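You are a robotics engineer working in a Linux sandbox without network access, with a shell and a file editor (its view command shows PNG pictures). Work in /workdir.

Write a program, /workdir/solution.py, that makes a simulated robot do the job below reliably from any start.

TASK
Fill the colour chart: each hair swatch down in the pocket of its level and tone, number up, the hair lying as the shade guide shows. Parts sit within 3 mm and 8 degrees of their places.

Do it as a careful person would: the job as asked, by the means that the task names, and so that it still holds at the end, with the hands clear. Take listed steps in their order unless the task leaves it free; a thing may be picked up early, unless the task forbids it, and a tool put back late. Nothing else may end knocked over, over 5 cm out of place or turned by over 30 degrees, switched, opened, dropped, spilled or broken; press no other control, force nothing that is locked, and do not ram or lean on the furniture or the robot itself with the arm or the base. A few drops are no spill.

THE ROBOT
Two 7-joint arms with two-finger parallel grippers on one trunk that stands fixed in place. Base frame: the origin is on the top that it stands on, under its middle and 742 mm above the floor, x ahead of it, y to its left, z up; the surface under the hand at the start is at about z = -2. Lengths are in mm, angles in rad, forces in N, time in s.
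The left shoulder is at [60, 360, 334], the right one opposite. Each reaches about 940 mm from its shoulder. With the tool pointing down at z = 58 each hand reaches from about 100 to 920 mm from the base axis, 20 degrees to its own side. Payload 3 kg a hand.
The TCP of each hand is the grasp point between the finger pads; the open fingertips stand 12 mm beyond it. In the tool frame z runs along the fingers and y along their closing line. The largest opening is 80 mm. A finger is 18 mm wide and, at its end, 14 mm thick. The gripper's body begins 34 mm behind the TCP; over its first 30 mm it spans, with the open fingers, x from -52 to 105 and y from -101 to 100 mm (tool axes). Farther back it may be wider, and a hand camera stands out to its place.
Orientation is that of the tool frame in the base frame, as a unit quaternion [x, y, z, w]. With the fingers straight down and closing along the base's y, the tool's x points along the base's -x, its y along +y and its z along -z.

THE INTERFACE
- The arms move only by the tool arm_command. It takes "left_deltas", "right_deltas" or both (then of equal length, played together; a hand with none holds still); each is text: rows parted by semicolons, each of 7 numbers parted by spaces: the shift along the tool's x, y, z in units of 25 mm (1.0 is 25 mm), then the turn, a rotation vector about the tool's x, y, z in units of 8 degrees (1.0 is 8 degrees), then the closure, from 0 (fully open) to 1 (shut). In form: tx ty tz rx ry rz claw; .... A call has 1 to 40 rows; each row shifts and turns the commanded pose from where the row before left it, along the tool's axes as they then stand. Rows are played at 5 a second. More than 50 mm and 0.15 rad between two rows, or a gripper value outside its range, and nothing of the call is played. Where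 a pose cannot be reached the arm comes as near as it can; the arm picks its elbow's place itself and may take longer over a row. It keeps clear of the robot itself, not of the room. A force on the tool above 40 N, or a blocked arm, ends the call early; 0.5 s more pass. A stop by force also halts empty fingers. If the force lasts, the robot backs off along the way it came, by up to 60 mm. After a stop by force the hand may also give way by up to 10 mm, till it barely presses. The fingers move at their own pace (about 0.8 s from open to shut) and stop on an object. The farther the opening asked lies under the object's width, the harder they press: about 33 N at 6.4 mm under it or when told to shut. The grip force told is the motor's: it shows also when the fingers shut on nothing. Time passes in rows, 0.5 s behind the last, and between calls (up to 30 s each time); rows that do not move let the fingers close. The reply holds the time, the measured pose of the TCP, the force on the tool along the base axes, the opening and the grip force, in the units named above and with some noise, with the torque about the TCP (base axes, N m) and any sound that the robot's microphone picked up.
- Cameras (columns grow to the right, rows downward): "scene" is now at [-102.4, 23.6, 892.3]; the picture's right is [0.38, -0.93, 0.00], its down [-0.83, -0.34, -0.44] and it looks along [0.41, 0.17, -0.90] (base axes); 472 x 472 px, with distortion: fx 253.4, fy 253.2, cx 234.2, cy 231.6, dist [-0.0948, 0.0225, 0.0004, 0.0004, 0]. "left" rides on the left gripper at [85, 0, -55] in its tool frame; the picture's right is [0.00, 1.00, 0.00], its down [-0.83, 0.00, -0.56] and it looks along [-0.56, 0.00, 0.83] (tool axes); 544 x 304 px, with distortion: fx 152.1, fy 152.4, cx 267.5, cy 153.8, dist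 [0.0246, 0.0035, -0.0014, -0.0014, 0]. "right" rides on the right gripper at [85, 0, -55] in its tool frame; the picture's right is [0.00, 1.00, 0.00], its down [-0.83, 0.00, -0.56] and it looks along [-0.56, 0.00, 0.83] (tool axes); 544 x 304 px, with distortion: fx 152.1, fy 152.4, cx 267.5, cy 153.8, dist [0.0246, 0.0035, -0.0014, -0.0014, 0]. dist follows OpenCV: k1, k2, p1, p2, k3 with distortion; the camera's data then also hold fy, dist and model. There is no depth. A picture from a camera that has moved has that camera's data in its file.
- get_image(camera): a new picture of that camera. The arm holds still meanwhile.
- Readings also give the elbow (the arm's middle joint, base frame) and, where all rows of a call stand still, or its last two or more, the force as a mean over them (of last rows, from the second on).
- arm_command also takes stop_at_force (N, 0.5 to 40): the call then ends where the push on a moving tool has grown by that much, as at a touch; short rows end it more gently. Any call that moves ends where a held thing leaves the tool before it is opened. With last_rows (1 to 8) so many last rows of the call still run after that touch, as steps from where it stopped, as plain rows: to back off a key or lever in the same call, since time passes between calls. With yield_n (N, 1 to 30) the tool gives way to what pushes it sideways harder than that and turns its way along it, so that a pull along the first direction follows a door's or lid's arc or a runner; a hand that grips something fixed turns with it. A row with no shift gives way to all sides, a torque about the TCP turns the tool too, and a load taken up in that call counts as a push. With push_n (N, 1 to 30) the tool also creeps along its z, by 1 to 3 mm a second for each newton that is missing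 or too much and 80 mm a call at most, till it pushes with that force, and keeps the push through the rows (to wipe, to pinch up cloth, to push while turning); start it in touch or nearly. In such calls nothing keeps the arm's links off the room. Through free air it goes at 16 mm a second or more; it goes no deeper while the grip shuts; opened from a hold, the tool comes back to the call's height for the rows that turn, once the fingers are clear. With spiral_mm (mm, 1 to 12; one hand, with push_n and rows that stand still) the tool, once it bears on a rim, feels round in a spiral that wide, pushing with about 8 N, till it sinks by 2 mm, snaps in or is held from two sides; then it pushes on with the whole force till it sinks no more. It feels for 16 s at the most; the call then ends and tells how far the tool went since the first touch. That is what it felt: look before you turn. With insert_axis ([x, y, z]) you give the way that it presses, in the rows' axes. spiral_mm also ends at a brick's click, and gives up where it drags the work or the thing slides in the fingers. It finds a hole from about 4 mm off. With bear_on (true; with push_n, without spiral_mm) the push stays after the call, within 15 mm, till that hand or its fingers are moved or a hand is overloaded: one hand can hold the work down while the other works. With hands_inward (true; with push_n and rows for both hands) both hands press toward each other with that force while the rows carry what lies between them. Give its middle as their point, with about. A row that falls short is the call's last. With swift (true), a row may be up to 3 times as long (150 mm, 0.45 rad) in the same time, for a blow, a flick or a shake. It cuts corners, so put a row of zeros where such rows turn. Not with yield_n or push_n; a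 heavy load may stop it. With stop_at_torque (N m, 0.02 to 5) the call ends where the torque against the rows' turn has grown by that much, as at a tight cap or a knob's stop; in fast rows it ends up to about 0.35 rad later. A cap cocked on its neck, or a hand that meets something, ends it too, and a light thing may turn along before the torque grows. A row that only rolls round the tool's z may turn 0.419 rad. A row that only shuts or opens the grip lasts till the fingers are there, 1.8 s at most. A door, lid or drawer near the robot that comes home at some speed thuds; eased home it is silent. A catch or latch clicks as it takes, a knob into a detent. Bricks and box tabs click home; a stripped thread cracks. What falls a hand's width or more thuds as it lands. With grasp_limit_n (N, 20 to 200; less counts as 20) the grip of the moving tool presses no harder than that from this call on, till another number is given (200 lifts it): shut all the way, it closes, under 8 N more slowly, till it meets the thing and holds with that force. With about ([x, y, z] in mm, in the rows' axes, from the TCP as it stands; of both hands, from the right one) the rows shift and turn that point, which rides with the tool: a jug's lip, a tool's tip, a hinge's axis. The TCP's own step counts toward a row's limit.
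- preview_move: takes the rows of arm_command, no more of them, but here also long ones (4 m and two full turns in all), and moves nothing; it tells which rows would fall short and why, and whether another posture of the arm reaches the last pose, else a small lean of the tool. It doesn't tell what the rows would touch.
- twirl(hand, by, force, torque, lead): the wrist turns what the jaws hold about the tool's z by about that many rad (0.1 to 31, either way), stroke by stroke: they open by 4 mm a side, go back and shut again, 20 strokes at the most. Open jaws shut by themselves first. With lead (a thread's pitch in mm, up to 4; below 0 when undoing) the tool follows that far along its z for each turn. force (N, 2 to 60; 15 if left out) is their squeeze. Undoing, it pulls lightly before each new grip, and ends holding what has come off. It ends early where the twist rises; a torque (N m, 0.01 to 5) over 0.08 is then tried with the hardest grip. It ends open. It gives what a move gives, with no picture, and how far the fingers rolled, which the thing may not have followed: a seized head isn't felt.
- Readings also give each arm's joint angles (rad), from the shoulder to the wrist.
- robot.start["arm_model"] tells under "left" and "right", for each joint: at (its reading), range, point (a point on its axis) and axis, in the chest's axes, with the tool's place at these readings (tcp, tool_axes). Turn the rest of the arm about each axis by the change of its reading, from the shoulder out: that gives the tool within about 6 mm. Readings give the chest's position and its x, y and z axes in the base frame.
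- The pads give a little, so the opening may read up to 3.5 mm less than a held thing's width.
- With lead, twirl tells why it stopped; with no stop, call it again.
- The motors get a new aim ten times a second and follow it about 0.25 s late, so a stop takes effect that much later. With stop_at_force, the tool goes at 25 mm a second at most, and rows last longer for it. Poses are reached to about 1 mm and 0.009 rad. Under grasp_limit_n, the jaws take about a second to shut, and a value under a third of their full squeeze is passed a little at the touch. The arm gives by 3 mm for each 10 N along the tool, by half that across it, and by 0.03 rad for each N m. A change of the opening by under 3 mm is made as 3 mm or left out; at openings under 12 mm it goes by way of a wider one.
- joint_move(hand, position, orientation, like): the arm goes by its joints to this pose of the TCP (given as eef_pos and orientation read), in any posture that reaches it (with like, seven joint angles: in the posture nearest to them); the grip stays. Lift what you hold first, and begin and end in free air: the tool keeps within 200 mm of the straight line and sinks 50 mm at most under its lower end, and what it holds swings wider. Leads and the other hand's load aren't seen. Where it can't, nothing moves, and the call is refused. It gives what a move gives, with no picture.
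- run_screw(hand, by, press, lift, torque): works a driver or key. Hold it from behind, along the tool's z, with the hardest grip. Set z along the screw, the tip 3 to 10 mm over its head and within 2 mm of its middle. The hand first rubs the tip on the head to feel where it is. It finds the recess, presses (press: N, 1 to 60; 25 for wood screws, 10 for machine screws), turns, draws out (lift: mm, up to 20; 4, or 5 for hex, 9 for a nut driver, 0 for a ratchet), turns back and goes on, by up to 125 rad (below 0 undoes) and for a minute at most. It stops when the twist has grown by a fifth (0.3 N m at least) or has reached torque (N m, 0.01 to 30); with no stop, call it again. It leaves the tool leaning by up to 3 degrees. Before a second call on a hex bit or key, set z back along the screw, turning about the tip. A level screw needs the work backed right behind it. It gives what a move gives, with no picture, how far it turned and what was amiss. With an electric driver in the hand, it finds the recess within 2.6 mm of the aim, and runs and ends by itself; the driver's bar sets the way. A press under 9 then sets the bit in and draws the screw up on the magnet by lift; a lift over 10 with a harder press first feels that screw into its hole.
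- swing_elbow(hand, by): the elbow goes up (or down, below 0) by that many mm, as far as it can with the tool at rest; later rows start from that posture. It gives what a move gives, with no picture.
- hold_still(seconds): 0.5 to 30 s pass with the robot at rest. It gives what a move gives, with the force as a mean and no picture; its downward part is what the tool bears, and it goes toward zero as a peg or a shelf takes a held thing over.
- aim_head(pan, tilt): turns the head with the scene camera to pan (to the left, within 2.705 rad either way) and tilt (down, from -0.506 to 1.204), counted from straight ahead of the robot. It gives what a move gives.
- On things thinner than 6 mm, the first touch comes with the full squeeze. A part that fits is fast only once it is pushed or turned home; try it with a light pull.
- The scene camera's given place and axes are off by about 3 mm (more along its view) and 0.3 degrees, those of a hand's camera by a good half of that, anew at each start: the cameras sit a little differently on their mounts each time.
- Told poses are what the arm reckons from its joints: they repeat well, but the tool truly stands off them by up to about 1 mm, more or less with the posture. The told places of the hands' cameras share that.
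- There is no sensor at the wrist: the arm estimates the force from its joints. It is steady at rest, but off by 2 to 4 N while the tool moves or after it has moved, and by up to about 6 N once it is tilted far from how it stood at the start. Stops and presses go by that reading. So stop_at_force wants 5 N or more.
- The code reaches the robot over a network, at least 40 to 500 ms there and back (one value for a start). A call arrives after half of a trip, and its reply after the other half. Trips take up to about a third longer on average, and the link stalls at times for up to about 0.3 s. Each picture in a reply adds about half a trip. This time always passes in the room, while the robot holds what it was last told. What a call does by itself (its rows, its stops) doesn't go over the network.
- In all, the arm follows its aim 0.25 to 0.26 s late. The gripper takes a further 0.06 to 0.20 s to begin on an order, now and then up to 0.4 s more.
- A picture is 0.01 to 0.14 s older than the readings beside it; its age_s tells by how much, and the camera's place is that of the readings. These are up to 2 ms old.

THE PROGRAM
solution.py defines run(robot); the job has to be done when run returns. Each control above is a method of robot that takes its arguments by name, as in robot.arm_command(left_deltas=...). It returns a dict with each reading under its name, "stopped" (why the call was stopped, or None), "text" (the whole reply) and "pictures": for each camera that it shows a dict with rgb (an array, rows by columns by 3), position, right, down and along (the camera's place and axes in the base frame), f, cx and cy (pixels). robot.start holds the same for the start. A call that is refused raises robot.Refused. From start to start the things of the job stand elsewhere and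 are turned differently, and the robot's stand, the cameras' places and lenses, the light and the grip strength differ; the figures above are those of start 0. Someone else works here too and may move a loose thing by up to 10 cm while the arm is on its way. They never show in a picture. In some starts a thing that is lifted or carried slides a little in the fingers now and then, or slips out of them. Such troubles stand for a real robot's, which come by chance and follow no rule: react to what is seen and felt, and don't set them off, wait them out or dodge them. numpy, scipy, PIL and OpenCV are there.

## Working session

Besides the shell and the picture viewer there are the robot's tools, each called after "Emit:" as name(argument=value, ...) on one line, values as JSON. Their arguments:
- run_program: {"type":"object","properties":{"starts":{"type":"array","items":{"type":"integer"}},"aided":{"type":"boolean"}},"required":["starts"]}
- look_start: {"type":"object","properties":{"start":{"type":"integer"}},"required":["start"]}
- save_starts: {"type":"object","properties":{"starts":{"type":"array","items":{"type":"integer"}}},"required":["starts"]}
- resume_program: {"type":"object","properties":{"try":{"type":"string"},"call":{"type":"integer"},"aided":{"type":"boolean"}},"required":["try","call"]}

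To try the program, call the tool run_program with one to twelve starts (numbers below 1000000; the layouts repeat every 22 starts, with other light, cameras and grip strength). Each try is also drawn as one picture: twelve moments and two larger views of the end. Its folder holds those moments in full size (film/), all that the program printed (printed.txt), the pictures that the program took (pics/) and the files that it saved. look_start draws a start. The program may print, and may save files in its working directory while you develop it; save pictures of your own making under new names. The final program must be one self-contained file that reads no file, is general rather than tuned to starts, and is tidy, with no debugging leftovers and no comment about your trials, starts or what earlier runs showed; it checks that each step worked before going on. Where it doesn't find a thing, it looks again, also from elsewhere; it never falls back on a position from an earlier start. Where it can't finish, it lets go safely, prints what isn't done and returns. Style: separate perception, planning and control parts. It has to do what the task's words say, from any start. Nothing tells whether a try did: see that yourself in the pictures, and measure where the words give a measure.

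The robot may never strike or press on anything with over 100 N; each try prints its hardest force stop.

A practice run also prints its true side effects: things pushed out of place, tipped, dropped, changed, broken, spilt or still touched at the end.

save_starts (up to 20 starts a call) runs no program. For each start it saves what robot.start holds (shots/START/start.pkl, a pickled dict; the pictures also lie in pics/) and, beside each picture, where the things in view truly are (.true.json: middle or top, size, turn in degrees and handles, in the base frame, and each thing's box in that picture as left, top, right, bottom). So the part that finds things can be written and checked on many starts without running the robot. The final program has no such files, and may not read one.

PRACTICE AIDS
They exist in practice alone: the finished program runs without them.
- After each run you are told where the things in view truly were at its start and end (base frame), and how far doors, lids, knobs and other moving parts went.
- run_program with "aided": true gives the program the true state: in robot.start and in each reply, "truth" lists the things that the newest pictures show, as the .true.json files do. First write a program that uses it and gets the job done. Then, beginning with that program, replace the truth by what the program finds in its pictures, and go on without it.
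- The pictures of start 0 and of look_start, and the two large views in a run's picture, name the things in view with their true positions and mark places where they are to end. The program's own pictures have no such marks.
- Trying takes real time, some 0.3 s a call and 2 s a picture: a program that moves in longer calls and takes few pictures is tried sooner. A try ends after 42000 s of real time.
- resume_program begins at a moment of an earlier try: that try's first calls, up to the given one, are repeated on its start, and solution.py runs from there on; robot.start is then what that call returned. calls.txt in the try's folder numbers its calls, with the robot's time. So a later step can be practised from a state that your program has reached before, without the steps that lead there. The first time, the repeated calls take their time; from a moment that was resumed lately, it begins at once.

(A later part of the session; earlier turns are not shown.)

```bash
cd /workdir && cat dev/src/b_perception.py
```

```text
# ----------------------------------------------------------------------------
# Perception
# ----------------------------------------------------------------------------

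# Bold digits in thousandths of the font size: lines (x0, y0, x1, y1) and
# elliptic arcs (x, y, x radius, y radius, from degrees, to degrees).
GLYPHS = {
    "0": [(278, 400, 167, 243, 0, 180), (278, 288, 167, 243, 180, 360), (111, 288, 111, 400), (445, 288, 445, 400)],
    "1": [(110, 55, 490, 55), (302, 60, 302, 635), (270, 625, 120, 535)],
    "3": [(272, 497, 156, 144, -100, 160), (272, 200, 175, 153, -165, 100)],
    "4": [(385, 50, 385, 635), (335, 630, 75, 215), (70, 195, 500, 195)],
    "6": [(288, 222, 160, 174, 0, 360), (296, 360, 186, 281, 45, 215)],
    "8": [(278, 503, 152, 140, 0, 360), (278, 202, 172, 156, 0, 360)],
    ".": [(139, 74, 20, 20, 0, 360)],
}
STROKE, DIGIT_HEIGHT, DIGIT_ADVANCE = 122, 688, 556
TEXEL = 0.25
SWATCH_TEXT_WIDTH = 17.5


class View:
    """A picture together with the camera that took it."""

    def __init__(self, picture, mount=(0, 0, 0), blur=0.9):
        axes = np.column_stack([picture["right"], picture["down"], picture["along"]])
        self.pose = pose_of(picture["position"], Rotation.from_matrix(axes).as_rotvec()) @ pose_of(mount)
        self.focal = np.array([picture["f"], picture.get("fy", picture["f"])])
        self.centre = np.array([picture["cx"], picture["cy"]])
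        self.distortion = picture.get("dist", np.zeros(5))
        self.blur = blur
        self.rgb = np.asarray(picture["rgb"], np.float32)
        self.grey = self.rgb.mean(2)
        red, green, blue = cv2.split(cv2.GaussianBlur(self.rgb, (0, 0), 0.7))
        self.teal = 2 * (green - red) / (red + green + blue + 30)
        self.open = np.ones(self.grey.shape, np.uint8)

    def project(self, points):
        local = (points - place_of(self.pose)) @ self.pose[:3, :3]
        depth = np.maximum(local[..., 2], 1e-3)
        x, y = np.clip(local[..., 0] / depth, -4, 4), np.clip(local[..., 1] / depth, -4, 4)
        k1, k2, p1, p2, k3 = self.distortion
        r2 = x * x + y * y
        gain = 1 + r2 * (k1 + r2 * (k2 + r2 * k3))
        bent = [x * gain + 2 * p1 * x * y + p2 * (r2 + 2 * x * x), y * gain + 2 * p2 * x * y + p1 * (r2 + 2 * y * y)]
        return np.stack(bent, -1) * self.focal + self.centre

    def sample(self, image, points):
        return pixel_values(image, self.project(points))

    def sees(self, points):
        pixels = self.project(points)
        return ndimage.map_coordinates(self.open, [pixels[..., 1], pixels[..., 0]], order=0) > 0

    def hide(self, points):
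        """Leave out what lies behind the convex body with these corners."""
        cv2.fillConvexPoly(self.open, cv2.convexHull(np.round(self.project(points)).astype(np.int32)), 0)

    def hide_gripper(self, tool, opening):
        for side in (-1, 1):
            tip = grid((-11, 11), side * (opening / 2 + np.array([0, 16])), (-7, 13))
            root = grid((-12, 12), side * (opening / 2 + np.array([0, 29])), (-36, -20))
            self.hide(transform(tool, np.vstack([tip, root])))
        for y in span(100, 20):
            self.hide(transform(tool, grid((-22, 24), (y - 11, y + 11), (-60, -32))))

    def stretch(self, pose):
        """Pixels per mm along the x and y of a frame, as the columns of a matrix."""
        pixels = self.project(transform(pose, [(0, 0, 0), (1, 0, 0), (0, 1, 0)]))
        return (pixels[1:] - pixels[0]).T

    def sharpness(self, pose):
        """Resolved points per mm in the plane of a frame, in its worse direction."""
        return np.linalg.svd(self.stretch(pose), compute_uv=False)[-1] / self.blur


def pixel_values(image, pixels):
    return ndimage.map_coordinates(image, [pixels[..., 1], pixels[..., 0]], float, order=1, mode="nearest")


def texel_axes(size):
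    return np.meshgrid(span(size[0] / 2, TEXEL), span(size[1] / 2, TEXEL), indexing="ij")


def draw_rectangle(size, width, depth):
    x, y = texel_axes(size)
    return np.clip((width / 2 - abs(x)) / TEXEL + 0.5, 0, 1) * np.clip((depth / 2 - abs(y)) / TEXEL + 0.5, 0, 1)


def text_advance(text):
    return DIGIT_ADVANCE * (len(text) - text.count(".") / 2)


def draw_text(size, text, font_size):
    """Share of ink in each texel of a patch with the text in its middle."""
    ink = np.zeros((DIGIT_HEIGHT + 200, int(text_advance(text)) + 200), np.uint8)
    for index, letter in enumerate(text):
        left = 100 + int(text_advance(text[:index]))
        for x, y, *rest in GLYPHS[letter]:
            if len(rest) == 2:
                cv2.line(ink, (left + x, 100 + y), (left + rest[0], 100 + rest[1]), 1, STROKE)
            else:
                cv2.ellipse(ink, (left + x, 100 + y), rest[:2], 0, rest[2], rest[3], 1, STROKE)
    scale = 1000 / font_size
    smooth = cv2.blur(ink.astype(np.float32), (int(TEXEL * scale) | 1,) * 2)
    return pixel_values(smooth, np.stack(texel_axes(size), -1) * scale + np.array(ink.shape[::-1]) / 2)


class Pattern:
    """A flat patch that shows one of several known images."""

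    def __init__(self, images, window, step):
        self.images = np.asarray(images, np.float32)
        self.points = grid(span(window[0] / 2, step), span(window[1] / 2, step), [0])
        middle = np.array(self.images.shape[1:]) // 2
        self.texels = tuple((np.round(self.points[:, :2] / TEXEL).astype(int) + middle).T)
        self.shading = np.linalg.qr(self.points + UP)[0]

    def normalised(self, values):
        """Values without their brightness, contrast and even shading."""
        return unit(values - values @ self.shading @ self.shading.T)

    def expected(self, view, pose):
        """The images as that camera would blur them."""
        pixels = grid(span(4, TEXEL), span(4, TEXEL)) @ view.stretch(pose).T
        kernel = np.exp(-0.5 * (length(pixels) / view.blur) ** 2).reshape(len(span(4, TEXEL)), -1)
        blurred = [cv2.filter2D(image, -1, kernel / kernel.sum()) for image in self.images]
        return self.normalised(np.array([image[self.texels] for image in blurred]))

    def seen(self, view, poses):
        return self.normalised(view.sample(view.grey, transform(poses, self.points)))

    def match(self, view, poses):
        """Correlation with each image, for one pose or for a stack of nearby poses."""
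        typical = poses if poses.ndim == 2 else poses[len(poses) // 2]
        return self.seen(view, poses) @ self.expected(view, typical).T

    def in_sight(self, view, pose, share=0.99):
        facing = unit(place_of(view.pose) - place_of(pose)) @ pose[:3, 2] > 0.15
        return facing and view.sees(transform(pose, self.points)).mean() >= share


def draw_swatch_top(shade, size=(30, 30)):
    ink = draw_text(size, shade, 1000 * SWATCH_TEXT_WIDTH / text_advance(shade))
    return 0.45 + 0.55 * draw_rectangle(size, BLOCK_WIDTH, BLOCK_DEPTH) - 0.9 * ink


NUMBER = Pattern([draw_swatch_top(shade) for shade in SHADES], (18, 13), 0.5)
NUMBER_PLACE = shift(z=BLOCK_HEIGHT)
RIM = Pattern([draw_rectangle((44, 40), 28.4, 24.4) - draw_rectangle((44, 40), 21.6, 17.6)], (34, 30), 1)
RIM_PLACE = shift(z=RIM_HEIGHT - 0.4)
LEVEL_HEADING = Pattern([-draw_text((40, 30), level, 23) for level in LEVELS], (30, 18), 1)
LEVEL_PLACES = [shift(x, -170.8, BOARD_HEIGHT) for x in COLUMN_X]
TONE_HEADING = Pattern([-draw_text((40, 36), tone, 30.5) for tone in TONES], (30, 26), 1)
TONE_PLACES = [shift(-120.8, y - 4.7, BOARD_HEIGHT) for y in ROW_Y]


def refine(pose, spread, clues, prior=None):
    """Fit a thing's pose to clues (view, pattern, image index, place on the thing).

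    spread tells how far it may be off the prior along and about its own axes.
    """
    spread = np.asarray(spread, float)
    free = np.flatnonzero(spread)
    prior = pose if prior is None else prior
    expected = [pattern.expected(view, pose @ place)[index] for view, pattern, index, place in clues]

    def posed(values):
        change = np.zeros(6)
        change[free] = values * spread[free]
        return prior @ pose_of(change[:3], change[3:])

    def misfit(values):
        trial = posed(values)
        seen = [pattern.seen(view, trial @ place) for view, pattern, _, place in clues]
        return np.concatenate([a - b for a, b in zip(seen, expected)] + [0.02 * values])

    start = np.r_[place_of(inverse(prior) @ pose), turn_between(prior, pose)][free] / spread[free]
    return posed(least_squares(misfit, start + 1e-3, method="lm", xtol=1e-4, ftol=1e-6, max_nfev=200).x)


def climb(score, start, steps, halvings=4):
    """Pattern search for the best of a score that takes a stack of parameter rows."""
    best, steps = np.asarray(start, float), np.asarray(steps, float)
    around = grid(*[(0, -1, 1)] * len(best))
    for _ in range(80):
        trials = best + around * steps
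        scores = score(trials)
        best = trials[scores.argmax()]
        if scores.argmax() == 0:
            steps, halvings = steps / 2, halvings - 1
            if halvings < 0:
                break
    return best, scores.max()


def find_camera_mount(views, tools):
    """How far a hand camera sits off its told place, from the edges of the open finger pads."""
    half, back, top, tip = PAD_OUTLINE
    share = np.linspace(0.25, 0.8, 8)[:, None]
    edges, outward = [], []
    for side in (-1, 1):
        inner, outer = side * (FULL_OPENING / 2 + 1), side * (FULL_OPENING / 2 + back)
        line = np.array([(half, inner, tip), (half, outer, tip), (half, outer, top), (-half, outer, top), (-half, inner, top)])
        edges += [a + share * (b - a) for a, b in zip(line, line[1:])]
        outward += [(0, 0, 1), (0, side, 0), (0, side, 0), (-1.5, 0, 0)]
    edges, outward = np.array(edges), 0.6 * np.array(outward)[:, None]

    def contrast(mounts):
        steps = []
        for view, tool in zip(views, tools):
            offsets = (mounts @ view.pose[:3, :3].T)[:, None, None]
            light, dark = (view.sample(view.grey, transform(tool, edges + s * outward) - offsets) for s in (1, -1))
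            steps.append(np.arcsinh((light - dark) / 10).mean((1, 2)))
        return np.mean(steps, 0)

    trials = grid(span(6, 0.6), span(6, 0.6), span(9, 1))
    return climb(contrast, trials[contrast(trials).argmax()], (0.3, 0.3, 0.5))[0]


PAD_OUTLINE = (9.5, 9.0, -4.8, 10.3)


def table_likeness(view):
    """Picture with 1 where the table's teal shows and 0 where something else does."""
    values = view.teal[(view.open > 0) & (view.grey > 30)]
    table = np.median(values[values > np.percentile(values, 97) - 0.1])
    return np.clip((view.teal - table + 0.15) / 0.1, 0, 1)


def outline_samples(outline, gap, count=12):
    """Points just inside and just outside the edges of a flat counter-clockwise outline."""
    outline = np.asarray(outline, float)
    normal = unit(np.cross(outline[1] - outline[0], outline[2] - outline[1]))
    share = np.linspace(0.04, 0.96, count)[:, None]
    on = np.vstack([a + share * (b - a) for a, b in zip(outline, outline[1:])])
    inward = np.repeat(unit(np.cross(normal, np.diff(outline, axis=0))), count, 0)
    return on + gap * inward, on - gap * inward


def find_outline(view, outline, height, trials):
    """The level pose, near one of the trials (x, y, yaw), at which an outline stands out from the table."""
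    table = table_likeness(view)

    def contrast(rows, gaps):
        poses = level_pose(rows[:, 0], rows[:, 1], height, rows[:, 2])
        scores = []
        for gap in gaps:
            inside, outside = (view.sample(table, transform(poses, p)) for p in outline_samples(outline, gap))
            scores.append((outside * (1 - inside) - inside).mean(1))
        return np.mean(scores, 0)

    rough = np.concatenate([contrast(part, [18]) for part in np.array_split(trials, 20)])
    fine = functools.partial(contrast, gaps=(3, 7, 14))
    fits = [climb(fine, start, (6, 6, 0.03)) for start in trials[np.argsort(-rough)[:5]]]
    (x, y, yaw), score = max(fits, key=lambda fit: fit[1])
    return level_pose(x, y, height, yaw) if score > 0.3 else None


def find_chart_outline(view):
    """Rough pose of the chart, taken to face the robot."""
    (x0, y0, _), (x1, y1, z) = BOARD_BOX
    outline = [(x0, y0, z), (x1, y0, z), (x1, y1, z), (x0, y1, z), (x0, y0, z)]
    return find_outline(view, outline, -5.0, grid(np.arange(150, 750, 20), span(500, 20), span(1.5, 0.1) - np.pi / 2))


def find_guide(view, chart):
    """Pose of the shade guide's foot, from the lower part of its leaning face."""
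    x, y, z = GUIDE_WIDTH / 2, GUIDE_DEPTH / 4, GUIDE_HEIGHT / 4
    outline = [(-x, y, z), (-x, 0, 0), (0, 0, 0), (x, 0, 0), (x, y, z)]
    trials = grid(np.arange(200, 900, 20), span(600, 20), yaw_of(chart.pose) + span(0.8, 0.08))
    return find_outline(view, outline, chart.table, trials)


def guide_corners(guide, margin=0.0):
    section = [(-margin, 0), (GUIDE_DEPTH + margin, 0), (GUIDE_DEPTH, GUIDE_HEIGHT + margin)]
    return transform(guide, [(s * (GUIDE_WIDTH / 2 + margin), y, z) for s in (-1, 1) for y, z in section])


def chart_clues(view, chart, filled=()):
    """The chart's marks in sight: headings, empty pockets and the numbers in filled ones."""
    marks = [(LEVEL_HEADING, LEVELS.index(level), place) for level, place in zip(chart.levels, LEVEL_PLACES)]
    marks += [(TONE_HEADING, TONES.index(tone), place) for tone, place in zip(chart.tones, TONE_PLACES)]
    for index, shade in enumerate(SHADES):
        seat = chart.seat(shade)
        marks.append((NUMBER, index, seat @ NUMBER_PLACE) if shade in filled else (RIM, 0, seat @ RIM_PLACE))
    return [(view, *mark) for mark in marks if mark[0].in_sight(view, chart.pose @ mark[2])]


def clue_scores(clues, poses):
    return np.array([pattern.match(view, poses @ place)[..., index] for view, pattern, index, place in clues])


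def locate_chart(view, rough):
    """Exact pose of the chart from its pockets' rims, or None."""
    clues = [clue for clue in chart_clues(view, Chart(rough)) if clue[1] is RIM]
    if len(clues) < 6:
        return None

    def score(rows):
        return clue_scores(clues, rough @ level_pose(*rows.T)).mean(0)

    trials = grid(span(15, 2.5), span(15, 2.5), [0], span(0.03, 0.03))
    best, _ = climb(score, trials[score(trials).argmax()], (1.5, 1.5, 3, 0.01), 1)
    pose = refine(rough @ level_pose(*best), (5, 5, 5, 0, 0, 0.05), clues)
    return pose if np.median(clue_scores(clues, pose)) > 0.6 else None


def read_headings(views, pose, pattern, places, names):
    """The order of the chart's levels or tones, or None where it can't be read."""
    scores = np.zeros((len(places), len(names)))
    near = pose_of(grid(span(2, 1), span(2, 1), [0]))
    for view, (row, place) in itertools.product(views, enumerate(places)):
        if pattern.in_sight(view, pose @ place):
            scores[row] = np.maximum(scores[row], pattern.match(view, pose @ place @ near).max(0))
    rows, order = linear_sum_assignment(-scores)
    return tuple(names[i] for i in order) if np.sort(scores[rows, order])[1] > 0.75 else None


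def find_blur(view, chart):
    """The blur, in pixels, with which this camera shows the chart's headings."""
    clues = [clue for clue in chart_clues(view, chart) if clue[1] is not RIM]
    scores = {view.blur: 0.0}
    for view.blur in np.arange(0.5, 1.7, 0.1) if clues else ():
        scores[view.blur] = clue_scores(clues, chart.pose).mean()
    view.blur = max(scores, key=scores.get)
    return view.blur


def locate_pocket(view, chart, shade, filled):
    """Pose of one pocket as this camera sees it, from the marks nearest to it."""
    seat = chart.seat(shade)
    clues = sorted(chart_clues(view, chart, filled), key=lambda clue: length(place_of(clue[3]) - place_of(seat)))[:8]
    pose = chart.pose
    for least in (0.3, 0.7):
        clues = [clue for clue, score in zip(clues, clue_scores(clues, pose)) if score > least]
        if len(clues) < 2:
            return chart.pose @ seat
        pose = refine(pose, (1, 1, 1, 0, 0, 0.005), clues, chart.pose)
    return pose @ seat


@dataclass
class Reading:
    """A swatch's number as one picture shows it."""

    pose: np.ndarray
    scores: np.ndarray
    sharpness: float

    @property
    def shade(self):
        return SHADES[self.scores.argmax()]

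    @property
    def evidence(self):
        """Log-likelihood of each shade against the best one."""
        misfit = np.log(1.03 - self.scores)
        return min(self.sharpness, 2.0) ** 2 * (misfit.min() - misfit)


def number_clues(views, shade):
    return [(view, NUMBER, SHADES.index(shade), NUMBER_PLACE) for view in views]


def read_number(view, guess):
    """Read the number of a level block that lies near the guess, either way round."""
    steps = grid(span(2, 1), span(2, 1), [0], span(0.24, 0.12))
    trials = [guess @ level_pose(0, 0, 0, quarter * np.pi / 2) @ level_pose(*steps.T) for quarter in range(4)]
    rough = np.vstack([NUMBER.match(view, poses @ NUMBER_PLACE) for poses in trials])
    if rough.max() < 0.55:
        return None
    scores, fits = rough.max(0), {}
    for index in np.argsort(-scores)[:4]:
        start = np.vstack(trials)[rough[:, index].argmax()]
        pose = refine(start, (3, 3, 1, 0, 0, 0.2), number_clues([view], SHADES[index]))
        matches = NUMBER.match(view, pose @ NUMBER_PLACE)
        scores = np.maximum(scores, matches)
        fits[matches.max()] = pose
    pose = fits[max(fits)]
    if max(fits) < 0.8 or not NUMBER.in_sight(view, pose @ NUMBER_PLACE, 0.9):
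        return None
    return Reading(pose, scores, view.sharpness(pose @ NUMBER_PLACE))


def find_numbers(view, around, reach, floor):
    """Readings of all blocks that stand number up at that height within reach of a point."""
    axis = span(reach + 15, 1.0)
    points = grid(around[0] + axis, around[1] + axis, [floor + BLOCK_HEIGHT]).reshape(len(axis), len(axis), 3)
    top_view = view.sample(view.grey, points).astype(np.float32)
    block = ndimage.gaussian_filter(NUMBER.images.mean(0), 0.9 / TEXEL)
    yaws = np.arange(0, 180, 15)
    turned = [ndimage.rotate(block, yaw, reshape=False, order=1, mode="nearest")[8:-8:4, 8:-8:4] for yaw in yaws]
    matches = np.array([cv2.matchTemplate(top_view, image, cv2.TM_CCOEFF_NORMED) for image in turned])
    border = len(turned[0]) // 2
    points = points[border:-border, border:-border]
    best = matches.max(0) * view.sees(points)
    peaks = np.argwhere((best == ndimage.maximum_filter(best, 11)) & (best > 0.4))
    readings = []
    for i, j in sorted(peaks, key=lambda peak: -best[tuple(peak)])[:16]:
        guess = level_pose(*points[i, j, :2], floor, np.radians(yaws[matches[:, i, j].argmax()]))
        known = any(length(place_of(other.pose) - place_of(guess)) < 14 for other in readings)
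        if not known and view.sharpness(guess @ NUMBER_PLACE) > 0.5:
            readings += filter(None, [read_number(view, guess)])
    return readings


def find_table_outline(view, height):
    """Convex outline (x, y) of the table top as far as it shows."""
    points = grid(np.arange(-400, 1300, 10), span(1100, 10), [height]).reshape(170, -1, 3)
    table = (view.sample(table_likeness(view), points) > 0.5) & view.sees(points)
    labels, _ = ndimage.label(ndimage.binary_opening(table, iterations=2))
    large = (np.bincount(labels.ravel())[labels] > 150) & (labels > 0)
    return cv2.convexHull(points[large][:, :2].astype(np.float32))[:, 0]


def inside_distance(outline, points):
    """How far points lie inside a convex counter-clockwise outline."""
    along = unit(np.roll(outline, -1, 0) - outline)
    inward = np.column_stack([-along[:, 1], along[:, 0]])
    return (points[..., :2] @ inward.T - (outline * inward).sum(1)).min(-1)


def find_spots(view, outline, height):
    """Middles of the swatch-sized things on the table, in the parts of a view that aren't hidden."""
    step = 3.0
    x, y = (np.arange(low, high, step) for low, high in zip(outline.min(0), outline.max(0)))
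    points = grid(x, y, [height + 10]).reshape(len(x), len(y), 3)
    things = (view.sample(table_likeness(view), points) < 0.6) & view.sees(points)
    labels, count = ndimage.label(ndimage.binary_opening(things & (inside_distance(outline, points) > 30)))
    spots = []
    for label in range(1, count + 1):
        blob = points[labels == label]
        if 200 < len(blob) * step ** 2 < 8000:
            spots.append(blob.mean(0) - 10 * UP)
    return spots
```

```bash
cd /workdir && cat dev/src/c_planning.py; cat dev/common.py dev/t_plan.py dev/t_scene.py
```

```text
# ----------------------------------------------------------------------------
# Planning
# ----------------------------------------------------------------------------

LIFT = 42.0
JOINT_MARGIN = 0.06
ROBOT_MARGIN = 16.0
GUIDE_MARGIN = 9.0
BODY_MARGIN = 4.0
FINGER_MARGIN = 1.0
HAND_BOXES = (
    ((-22, -102, -115), (22, 102, -33)),
    ((77, -16, -78), (107, 16, -46)),
    ((20, -6, -97), (80, 6, -62)),
    ((-55, -17, -79), (-22, 17, -41)),
)


def pointing_down(heading, lean=(0, 0, 0)):
    """Tool orientation with the camera side toward a heading, then leaned about the base axes."""
    return pose_of(turn=lean) @ level_pose(0, 0, 0, heading) @ pose_of(turn=(np.pi, 0, 0))


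def heading_and_lean(tools):
    axis = np.cross(-UP, tools[..., :3, 2])
    lean = unit(axis) * np.arctan2(length(axis), -tools[..., 2, 2])[..., None]
    upright = pose_of(turn=-lean) @ tools
    return np.arctan2(upright[..., 1, 0], upright[..., 0, 0]), lean


def finger_boxes(opening):
    boxes = []
    for side in (-1, 1):
        for half, near, far, z0, z1 in ((9, 0, 14, -6, FINGERTIP), (10, 4, 21, -18, -6), (11, 10, 27, -34, -18)):
            y0, y1 = sorted((side * (opening / 2 + near), side * (opening / 2 + far)))
            boxes.append(((-half, y0, z0), (half, y1, z1)))
    return boxes


class Arm:
    """Kinematics of one arm, and balls that cover its links."""

    def __init__(self, model, chest):
        self.zero = np.array(model["at"])
        self.low, self.high = np.array(model["range"]).T + np.array([[JOINT_MARGIN], [-JOINT_MARGIN]])
        self.points = transform(chest, model["point"])
        self.axes = unit(np.array(model["axis"]) @ chest[:3, :3].T)
        turn = Rotation.from_matrix(np.array(model["tool_axes"]).T).as_rotvec()
        self.tool_at_zero = chest @ pose_of(model["tcp"], turn)
        self.shoulder = self.points[0]
        self.sense = np.sign(self.axes[0, 2])
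        self.twists = np.zeros((7, 4, 4))
        self.twists[:, :3, :3] = np.cross(np.eye(3), self.axes[:, None])
        self.twists[:, :3, 3] = np.cross(self.points, self.axes)
        self.links, self.centres, self.radii = (np.array(column) for column in zip(*self.link_balls()))
        foot = [(0, 0, z, 62) for z in range(30, 300, 30)] + [(-85, 0, 20, 75), (-45, -25, 5, 70), (-45, 25, 5, 70)]
        self.foot = np.array(foot) + (*self.shoulder[:2], 0, 0)

    def link_balls(self):
        _, shoulder, upper, elbow, wrist, _, flange = self.points
        forearm = self.sense * self.axes[4]
        aside = self.sense * self.axes[5]
        back = -self.tool_at_zero[:3, 2]
        balls = [(1, shoulder + d * self.axes[1], 60) for d in (-70, 0, 70)]
        balls += [(1, shoulder + share * (upper - shoulder), 60) for share in (0.3, 0.55, 0.8)]
        balls += [(3, elbow + d * self.axes[3], 60) for d in (-55, 55)]
        balls += [(4, wrist - d * forearm, 58) for d in (330, 270, 210)]
        balls += [(4, wrist - d * forearm + 75 * aside, 40) for d in (140, 70)]
        balls += [(4, wrist + d * aside, 55) for d in (0, 75)]
        balls += [(5, flange + d * back, 48) for d in (40, 70, 105, 145)]
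        return balls

    def motions(self, joints):
        """How each link has moved from the model's posture, for a stack of postures."""
        angles = (joints - self.zero)[..., None, None]
        steps = np.eye(4) + np.sin(angles) * self.twists + (1 - np.cos(angles)) * (self.twists @ self.twists)
        return np.stack(list(itertools.accumulate(np.moveaxis(steps, -3, 0), np.matmul)), -3)

    def tool(self, joints):
        return self.motions(joints)[..., -1, :, :] @ self.tool_at_zero

    def balls(self, joints):
        return transform(self.motions(joints)[..., self.links, :, :], self.centres[:, None])[..., 0, :]

    def bearing(self, tools):
        reach = place_of(tools) - self.shoulder
        return np.arctan2(reach[..., 1], reach[..., 0])

    def wound_heading(self, tool, joints):
        """The tool's heading, counted on through the turns that the last joint has made."""
        expected = self.bearing(tool) + np.pi - self.sense * joints[6]
        return expected + wrapped(heading_and_lean(tool)[0] - expected)

    def solve(self, tools, headings=None):
        """Postures with the elbow up for a stack of tool poses, and which of them reach."""
        bearing = self.bearing(tools)
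        joints = np.tile([0, 0.3, 0, 2.2, 0, np.pi - 2.5, 0], (len(tools), 1))
        joints[:, 0] = self.sense * bearing
        if headings is None:
            middle = (self.low[6] + self.high[6]) / 2
            joints[:, 6] = middle + wrapped(self.sense * (bearing + np.pi - heading_and_lean(tools)[0]) - middle)
        else:
            joints[:, 6] = self.sense * (bearing + np.pi - headings)
        scale = 300.0
        for pull in [0.4] * 16 + [0.0] * 8:
            motions = self.motions(joints)
            now = motions[:, -1] @ self.tool_at_zero
            turn = Rotation.from_matrix(tools[:, :3, :3] @ now[:, :3, :3].transpose(0, 2, 1)).as_rotvec()
            error = np.hstack([(place_of(tools) - place_of(now)) / scale, turn])
            axes = (motions[..., :3, :3] @ self.axes[..., None])[..., 0]
            levers = place_of(now)[:, None] - transform(motions, self.points[:, None])[:, :, 0]
            columns = np.concatenate([np.cross(axes, levers) / scale, axes], -1)
            jacobian = columns.transpose(0, 2, 1)
            wish = -pull * joints * (0, 0, 1, 0, 0.5, 0, 0)
            wish += 2 * pull * (np.clip(joints, self.low + 0.15, self.high - 0.15) - joints)
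            missing = error[..., None] - jacobian @ wish[..., None]
            step = wish + (columns @ np.linalg.solve(jacobian @ columns + 1e-3 * np.eye(6), missing))[..., 0]
            joints = np.clip(joints + step / np.maximum(1, length(step) / 0.6)[:, None], self.low, self.high)
        return joints, length(error) < 0.004

    def strain(self, joints):
        """How awkward postures are: 0 for an easy one."""
        near_limit = np.maximum(0, 0.25 - np.minimum(joints - self.low, self.high - joints)).sum(-1)
        stretched = np.maximum(0, 1.0 - joints[..., 3])
        return 4 * near_limit + 2 * stretched + 0.7 * abs(joints[..., 2]) + 0.4 * abs(joints[..., 4])

    def rest_pose(self):
        """High over the arm's own side, out of the other arm's way and of the scene camera's view."""
        return moved(pointing_down(np.pi), self.shoulder + (310, -30 * self.sense, 160))


def swatch_points():
    block = grid((-10, 0, 10), (-8, 0, 8), (0, BLOCK_HEIGHT))
    hair = [(side * half, y, z) for side in (-1, 0, 1) for half, y, z in ((8.5, -18, 13), (10.5, -28, 12), (12, -38, 10), (12.5, -48, 6))]
    return np.vstack([block, hair])


SWATCH_POINTS = swatch_points()
RIM_POINTS = grid((-14, 0, 14), (-12, 0, 12), [RIM_HEIGHT - FINGER_MARGIN])
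POST_BALLS = np.array([(20 - 0.2 * max(z, 100), 0, z, 25) for z in range(60, 900, 20)])
POST_FOOT = np.array([(48 * np.cos(a), 48 * np.sin(a), z, 15) for a in np.arange(-2, 2.1, 0.25) for z in (10, 40)])


def with_radius(points, radius):
    return np.column_stack([points, np.broadcast_to(radius, len(points))])


class Room:
    """What one arm has to keep clear of."""

    def __init__(self, arm, other_arm, other_joints, chart, guide, outline, swatches):
        self.arm, self.chart, self.guide, self.outline = arm, chart, guide, outline
        other = with_radius(other_arm.balls(other_joints), other_arm.radii)
        self.robot = np.vstack([POST_BALLS, other_arm.foot, other]) + (0, 0, 0, ROBOT_MARGIN)
        self.own_foot = arm.foot + (0, 0, 0, ROBOT_MARGIN)
        slope = np.linspace(0, 1, 24)[:, None] * (0, GUIDE_DEPTH, GUIDE_HEIGHT)
        half = np.array([GUIDE_WIDTH / 2, 0, 0])
        edges = np.vstack([slope - half, slope + half, slope[-1] + np.linspace(-1, 1, 30)[:, None] * half])
        low = [transform(pose, SWATCH_POINTS) for pose in swatches]
        low += [transform(chart.pocket(shade), RIM_POINTS) for shade in SHADES]
        self.things = np.vstack([with_radius(transform(guide, edges), GUIDE_MARGIN), with_radius(np.vstack(low), 0), POST_FOOT])

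    def guide_distance(self, points):
        x, y, z = np.moveaxis(transform(inverse(self.guide), points), -1, 0)
        face = (z * GUIDE_DEPTH - y * GUIDE_HEIGHT) / np.hypot(GUIDE_DEPTH, GUIDE_HEIGHT)
        return np.maximum.reduce([face, abs(x) - GUIDE_WIDTH / 2, z - GUIDE_HEIGHT]) - GUIDE_MARGIN

    def surface_distance(self, points):
        on_chart = transform(inverse(self.chart.pose), points)
        gaps = [on_chart[..., 2] + FINGER_MARGIN, box_distance(on_chart, BOARD_BOX), box_distance(on_chart, TABS_BOX)]
        gaps += [box_distance(points, plate) for plate in ARM_PLATES]
        return np.minimum.reduce(gaps + [self.guide_distance(points)])

    def box_slack(self, frames, boxes, balls, reach):
        """Least gap between boxes that ride on the frames and the room."""
        places = place_of(frames)
        balls = balls[box_distance(balls[:, :3], (places.min(0), places.max(0))) < reach + balls[:, 3]]
        local = transform(inverse(frames), balls[:, :3])
        gaps = [(box_distance(local, box) - balls[:, 3]).min(-1, initial=99) for box in boxes]
        outer = np.vstack([corners(box) for box in boxes])
        return np.minimum.reduce(gaps + [self.surface_distance(transform(frames, outer)).min(-1)])

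    def finger_slack(self, tools, opening):
        return self.box_slack(tools, finger_boxes(opening), self.things, 100) - FINGER_MARGIN

    def load_slack(self, swatches):
        return self.box_slack(swatches, (BLOCK_BOX, HAIR_BOX), self.things, 70) - BODY_MARGIN

    def body_slack(self, tools, joints):
        """Room to spare for the gripper's body and the arm's links."""
        arm = self.arm
        hand = self.box_slack(tools, HAND_BOXES, np.vstack([self.things, self.robot, self.own_foot]), 190) - BODY_MARGIN
        balls = arm.balls(joints)
        upper, wrist, moving = arm.links <= 1, arm.links >= 4, slice(3, None)
        local = transform(inverse(tools), balls[:, upper])
        gaps = [box_distance(local, box) - arm.radii[upper] - ROBOT_MARGIN for box in HAND_BOXES]
        gaps += [self.guide_distance(balls) - arm.radii - 15]
        gaps += [(length(balls[:, moving, None] - self.robot[:, :3]) - self.robot[:, 3]).min(-1) - arm.radii[moving]]
        gaps += [(length(balls[:, wrist, None] - self.own_foot[:, :3]) - self.own_foot[:, 3]).min(-1) - arm.radii[wrist]]
        return np.minimum(hand, np.hstack(gaps).min(-1))

    def intrusion(self, tools):
        """How far the gripper comes into the space of the post's plate or out over the table's far edges."""
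        plate = grid(np.linspace(20, POST_PLATE[1][0], 5), np.linspace(POST_PLATE[0][1], POST_PLATE[1][1], 5), (87, 105))
        local = transform(inverse(tools), plate)
        inside = np.minimum.reduce([box_distance(local, box) for box in HAND_BOXES]) < BODY_MARGIN
        depth = (inside * (POST_PLATE[1][0] + 10 - plate[:, 0])).max(-1)
        wrist = transform(tools, [(0, 0, -250)])[:, 0]
        return depth + np.maximum(0, 70 - inside_distance(self.outline, wrist)) * (wrist[:, 0] > 250)

    def judge(self, tools, opening):
        """Cost of standing at each tool pose: infinite where the arm can't."""
        costs = np.full(len(tools), np.inf)
        fingers = self.finger_slack(tools, opening)
        able = np.flatnonzero(fingers > 0)
        if len(able):
            joints, reached = self.arm.solve(tools[able])
            body = self.body_slack(tools[able], joints)
            cost = self.arm.strain(joints) + np.maximum(0, 15 - body) / 8 + self.intrusion(tools[able]) / 2
            costs[able] = np.where(reached & (body > 0), cost, np.inf)
        return costs


@dataclass(eq=False)
class Grasp:
    """The tool's pose in a swatch's frame, the width it meets there and the opening to come with."""

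    tool: np.ndarray
    width: float
    opening: float
    cost: float
    fits_pocket: bool


def make_grasps():
    """Across the block, which also goes into a pocket, or end to end where there is no room for that."""
    grasps = []
    for quarter, pitch, roll in itertools.product(range(4), np.radians((0, -12, 12, -24, 20, -33)), np.radians((0, -12, 12))):
        across = quarter % 2 == 1
        width, opening, middle, floor = (BLOCK_WIDTH, 32, 0, 6.5) if across else (56, 66, -20, 1.2)
        height = floor + (FINGERTIP - 3) * np.cos(pitch) + 9 * abs(np.sin(pitch))
        if roll and not across:
            continue
        tool = shift(0, middle, height) @ pointing_down(quarter * np.pi / 2) @ pose_of(turn=(roll, pitch, 0)) @ shift(z=-3)
        cost = 3 * abs(pitch) + 12 * abs(roll) + (0, 0.5, 3)[(3, 1, quarter).index(quarter)]
        grasps.append(Grasp(tool, width, opening, cost, across and not roll))
    return grasps


GRASPS = make_grasps()


def visit_costs(room, tools, opening):
    """Cost of coming down to each tool pose and going up from it again."""
    costs = room.judge(np.vstack([tools, moved(tools, LIFT * UP)]), opening)
    return costs.reshape(2, -1).max(0)


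def grasp_costs(room, swatch, grasps):
    costs = np.empty(len(grasps))
    for opening in {grasp.opening for grasp in grasps}:
        chosen = [i for i, grasp in enumerate(grasps) if grasp.opening == opening]
        costs[chosen] = visit_costs(room, np.array([swatch @ grasps[i].tool for i in chosen]), opening)
    return costs


import pickle,json,numpy as np,cv2
def load(i): return pickle.load(open(f'/workdir/shots/{i}/start.pkl','rb'))
def truth(i):
    out={}
    for c in ('scene','left','right'):
        for t in json.load(open(f'/workdir/shots/{i}/pics/000_{c}.true.json'))['things']:
            out[(t['name'],)+tuple(t.get('centre',t.get('top',[])))]=t
    return list(out.values())
def project(p,P):
    P=np.asarray(P,float)-np.asarray(p['position'])
    z=P@np.asarray(p['along']); x=P@np.asarray(p['right'])/z; y=P@np.asarray(p['down'])/z
    k1,k2,p1,p2,k3=p['dist']; r2=x*x+y*y; g=1+k1*r2+k2*r2*r2+k3*r2**3
    u=(x*g+2*p1*x*y+p2*(r2+2*x*x))*p['f']+p['cx']; v=(y*g+p1*(r2+2*y*y)+2*p2*x*y)*p['fy']+p['cy']
    u=np.where(z>0,u,-1e4)
    return np.stack([u,v],-1)
def topview(p,x0,x1,y0,y1,z,s):
    # picture up = +x, picture left = +y
    X,Y=np.meshgrid(np.arange(x1,x0,-s),np.arange(y1,y0,-s),indexing='ij')
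    uv=project(p,np.stack([X,Y,np.full_like(X,z)],-1).astype(float)).astype(np.float32)
    return cv2.remap(p['rgb'],uv[...,0],uv[...,1],cv2.INTER_CUBIC)
def loadpic(path):
    p=json.load(open(path[:-4]+'.json')); p['rgb']=cv2.imread(path)[:,:,::-1].copy()
    for k in ('position','right','down','along','dist'): p[k]=np.array(p[k],float)
    return p
from common import load,truth,pickle
from sol import *
import time
np.set_printoptions(suppress=True,precision=2,linewidth=200)
S=pickle.load(open('scenes.pkl','rb'));n=[0,0,0]
def desc(g): 
    h,l=heading_and_lean(g.tool);return 'h%d lean%s'%(round(np.degrees(h)),np.degrees(l[:2]).round())
for i in range(22):
    s=load(i);c,g,o=S[i];ch=Chart(c);g=g@shift(0,-7);chest=pose_of(s['chest position'])
    arms={h:Arm(s['arm_model'][h],chest) for h in HANDS};rest={h:arms[h].solve(arms[h].rest_pose()[None])[0][0] for h in HANDS}
    if i==0:print(rest)
    P=[level_pose(*t['centre'][:2],c[2,3],np.radians(t['yaw']))@shift(0,20) for t in truth(i) if t['name']=='hair swatch']
    G=[x for x in GRASPS if x.fits_pocket];pc={};t=time.time()
    for h,k in zip(HANDS,HANDS[::-1]):
        pc[h]=np.array([visit_costs(Room(arms[h],arms[k],rest[k],ch,g,o,[ch.pocket(z) for z in SHADES if z!=sh]),np.array([ch.pocket(sh)@x.tool for x in G]),28) for sh in SHADES])
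    print('L',i,'pockets worst',{h:(pc[h]+[x.cost for x in G]).min(1).max().round(1) for h in HANDS})
    for j,p in enumerate(P):
        cs={h:grasp_costs(Room(arms[h],arms[k],rest[k],ch,g,o,P[:j]+P[j+1:]),p,GRASPS)+[x.cost for x in GRASPS] for h,k in zip(HANDS,HANDS[::-1])}
        d=np.min([(cs[h][[x.fits_pocket for x in GRASPS]]+pc[h]).min(1) for h in HANDS],0)
        h=min(cs,key=lambda h:cs[h].min());n[0 if d.max()<5 else 1 if cs[h].min()<99 else 2]+=1
        if d.max()>5: print('    ',place_of(p).round(),np.degrees(yaw_of(p)).round(),'guide',place_of(inverse(g)@p)[:2].round(),'direct %.1f..%.1f'%(d.min(),d.max()),'best',h,cs[h].min().round(1),desc(GRASPS[cs[h].argmin()]))
print(n,time.time()-t)
from common import load,truth,pickle
from sol import *
import time
out={};ims=[]
for i in range(22):
    s=load(i);t=time.time();v=View(s['pictures']['scene']);T=truth(i)
    c=find_chart_outline(v);c[2,3]=T[0]['foot_top_z'][0];g=find_guide(v,Chart(c));o=find_table_outline(v,c[2,3])
    out[i]=(c,g,o)
    gt=[t for t in T if t['name']!='hair swatch']
    print(i,place_of(c).round(),np.degrees(yaw_of(c)).round(1),'guide',place_of(inverse(c)@g).round(),np.degrees(yaw_of(g)).round(1),(place_of(g@shift(0,96.5))[:2]-gt[0]['centre'][:2]).round() if gt else '',gt[0]['yaw'] if gt else '','%.1fs'%(time.time()-t))
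    im=s['pictures']['scene']['rgb'][:,:,::-1].copy()
    for P in (transform(c,corners(BOARD_BOX)),guide_corners(g),np.c_[o,np.full(len(o),-5)]):
        cv2.polylines(im,[cv2.convexHull(v.project(P).round().astype(np.int32))],True,(0,0,255))
    ims.append(im[60:360,60:420])
pickle.dump(out,open('scenes.pkl','wb'))
ims+= [ims[0]*0]*3
cv2.imwrite('../tmp/a.png',np.vstack([np.hstack(ims[r*5:r*5+5]) for r in range(5)]))
```

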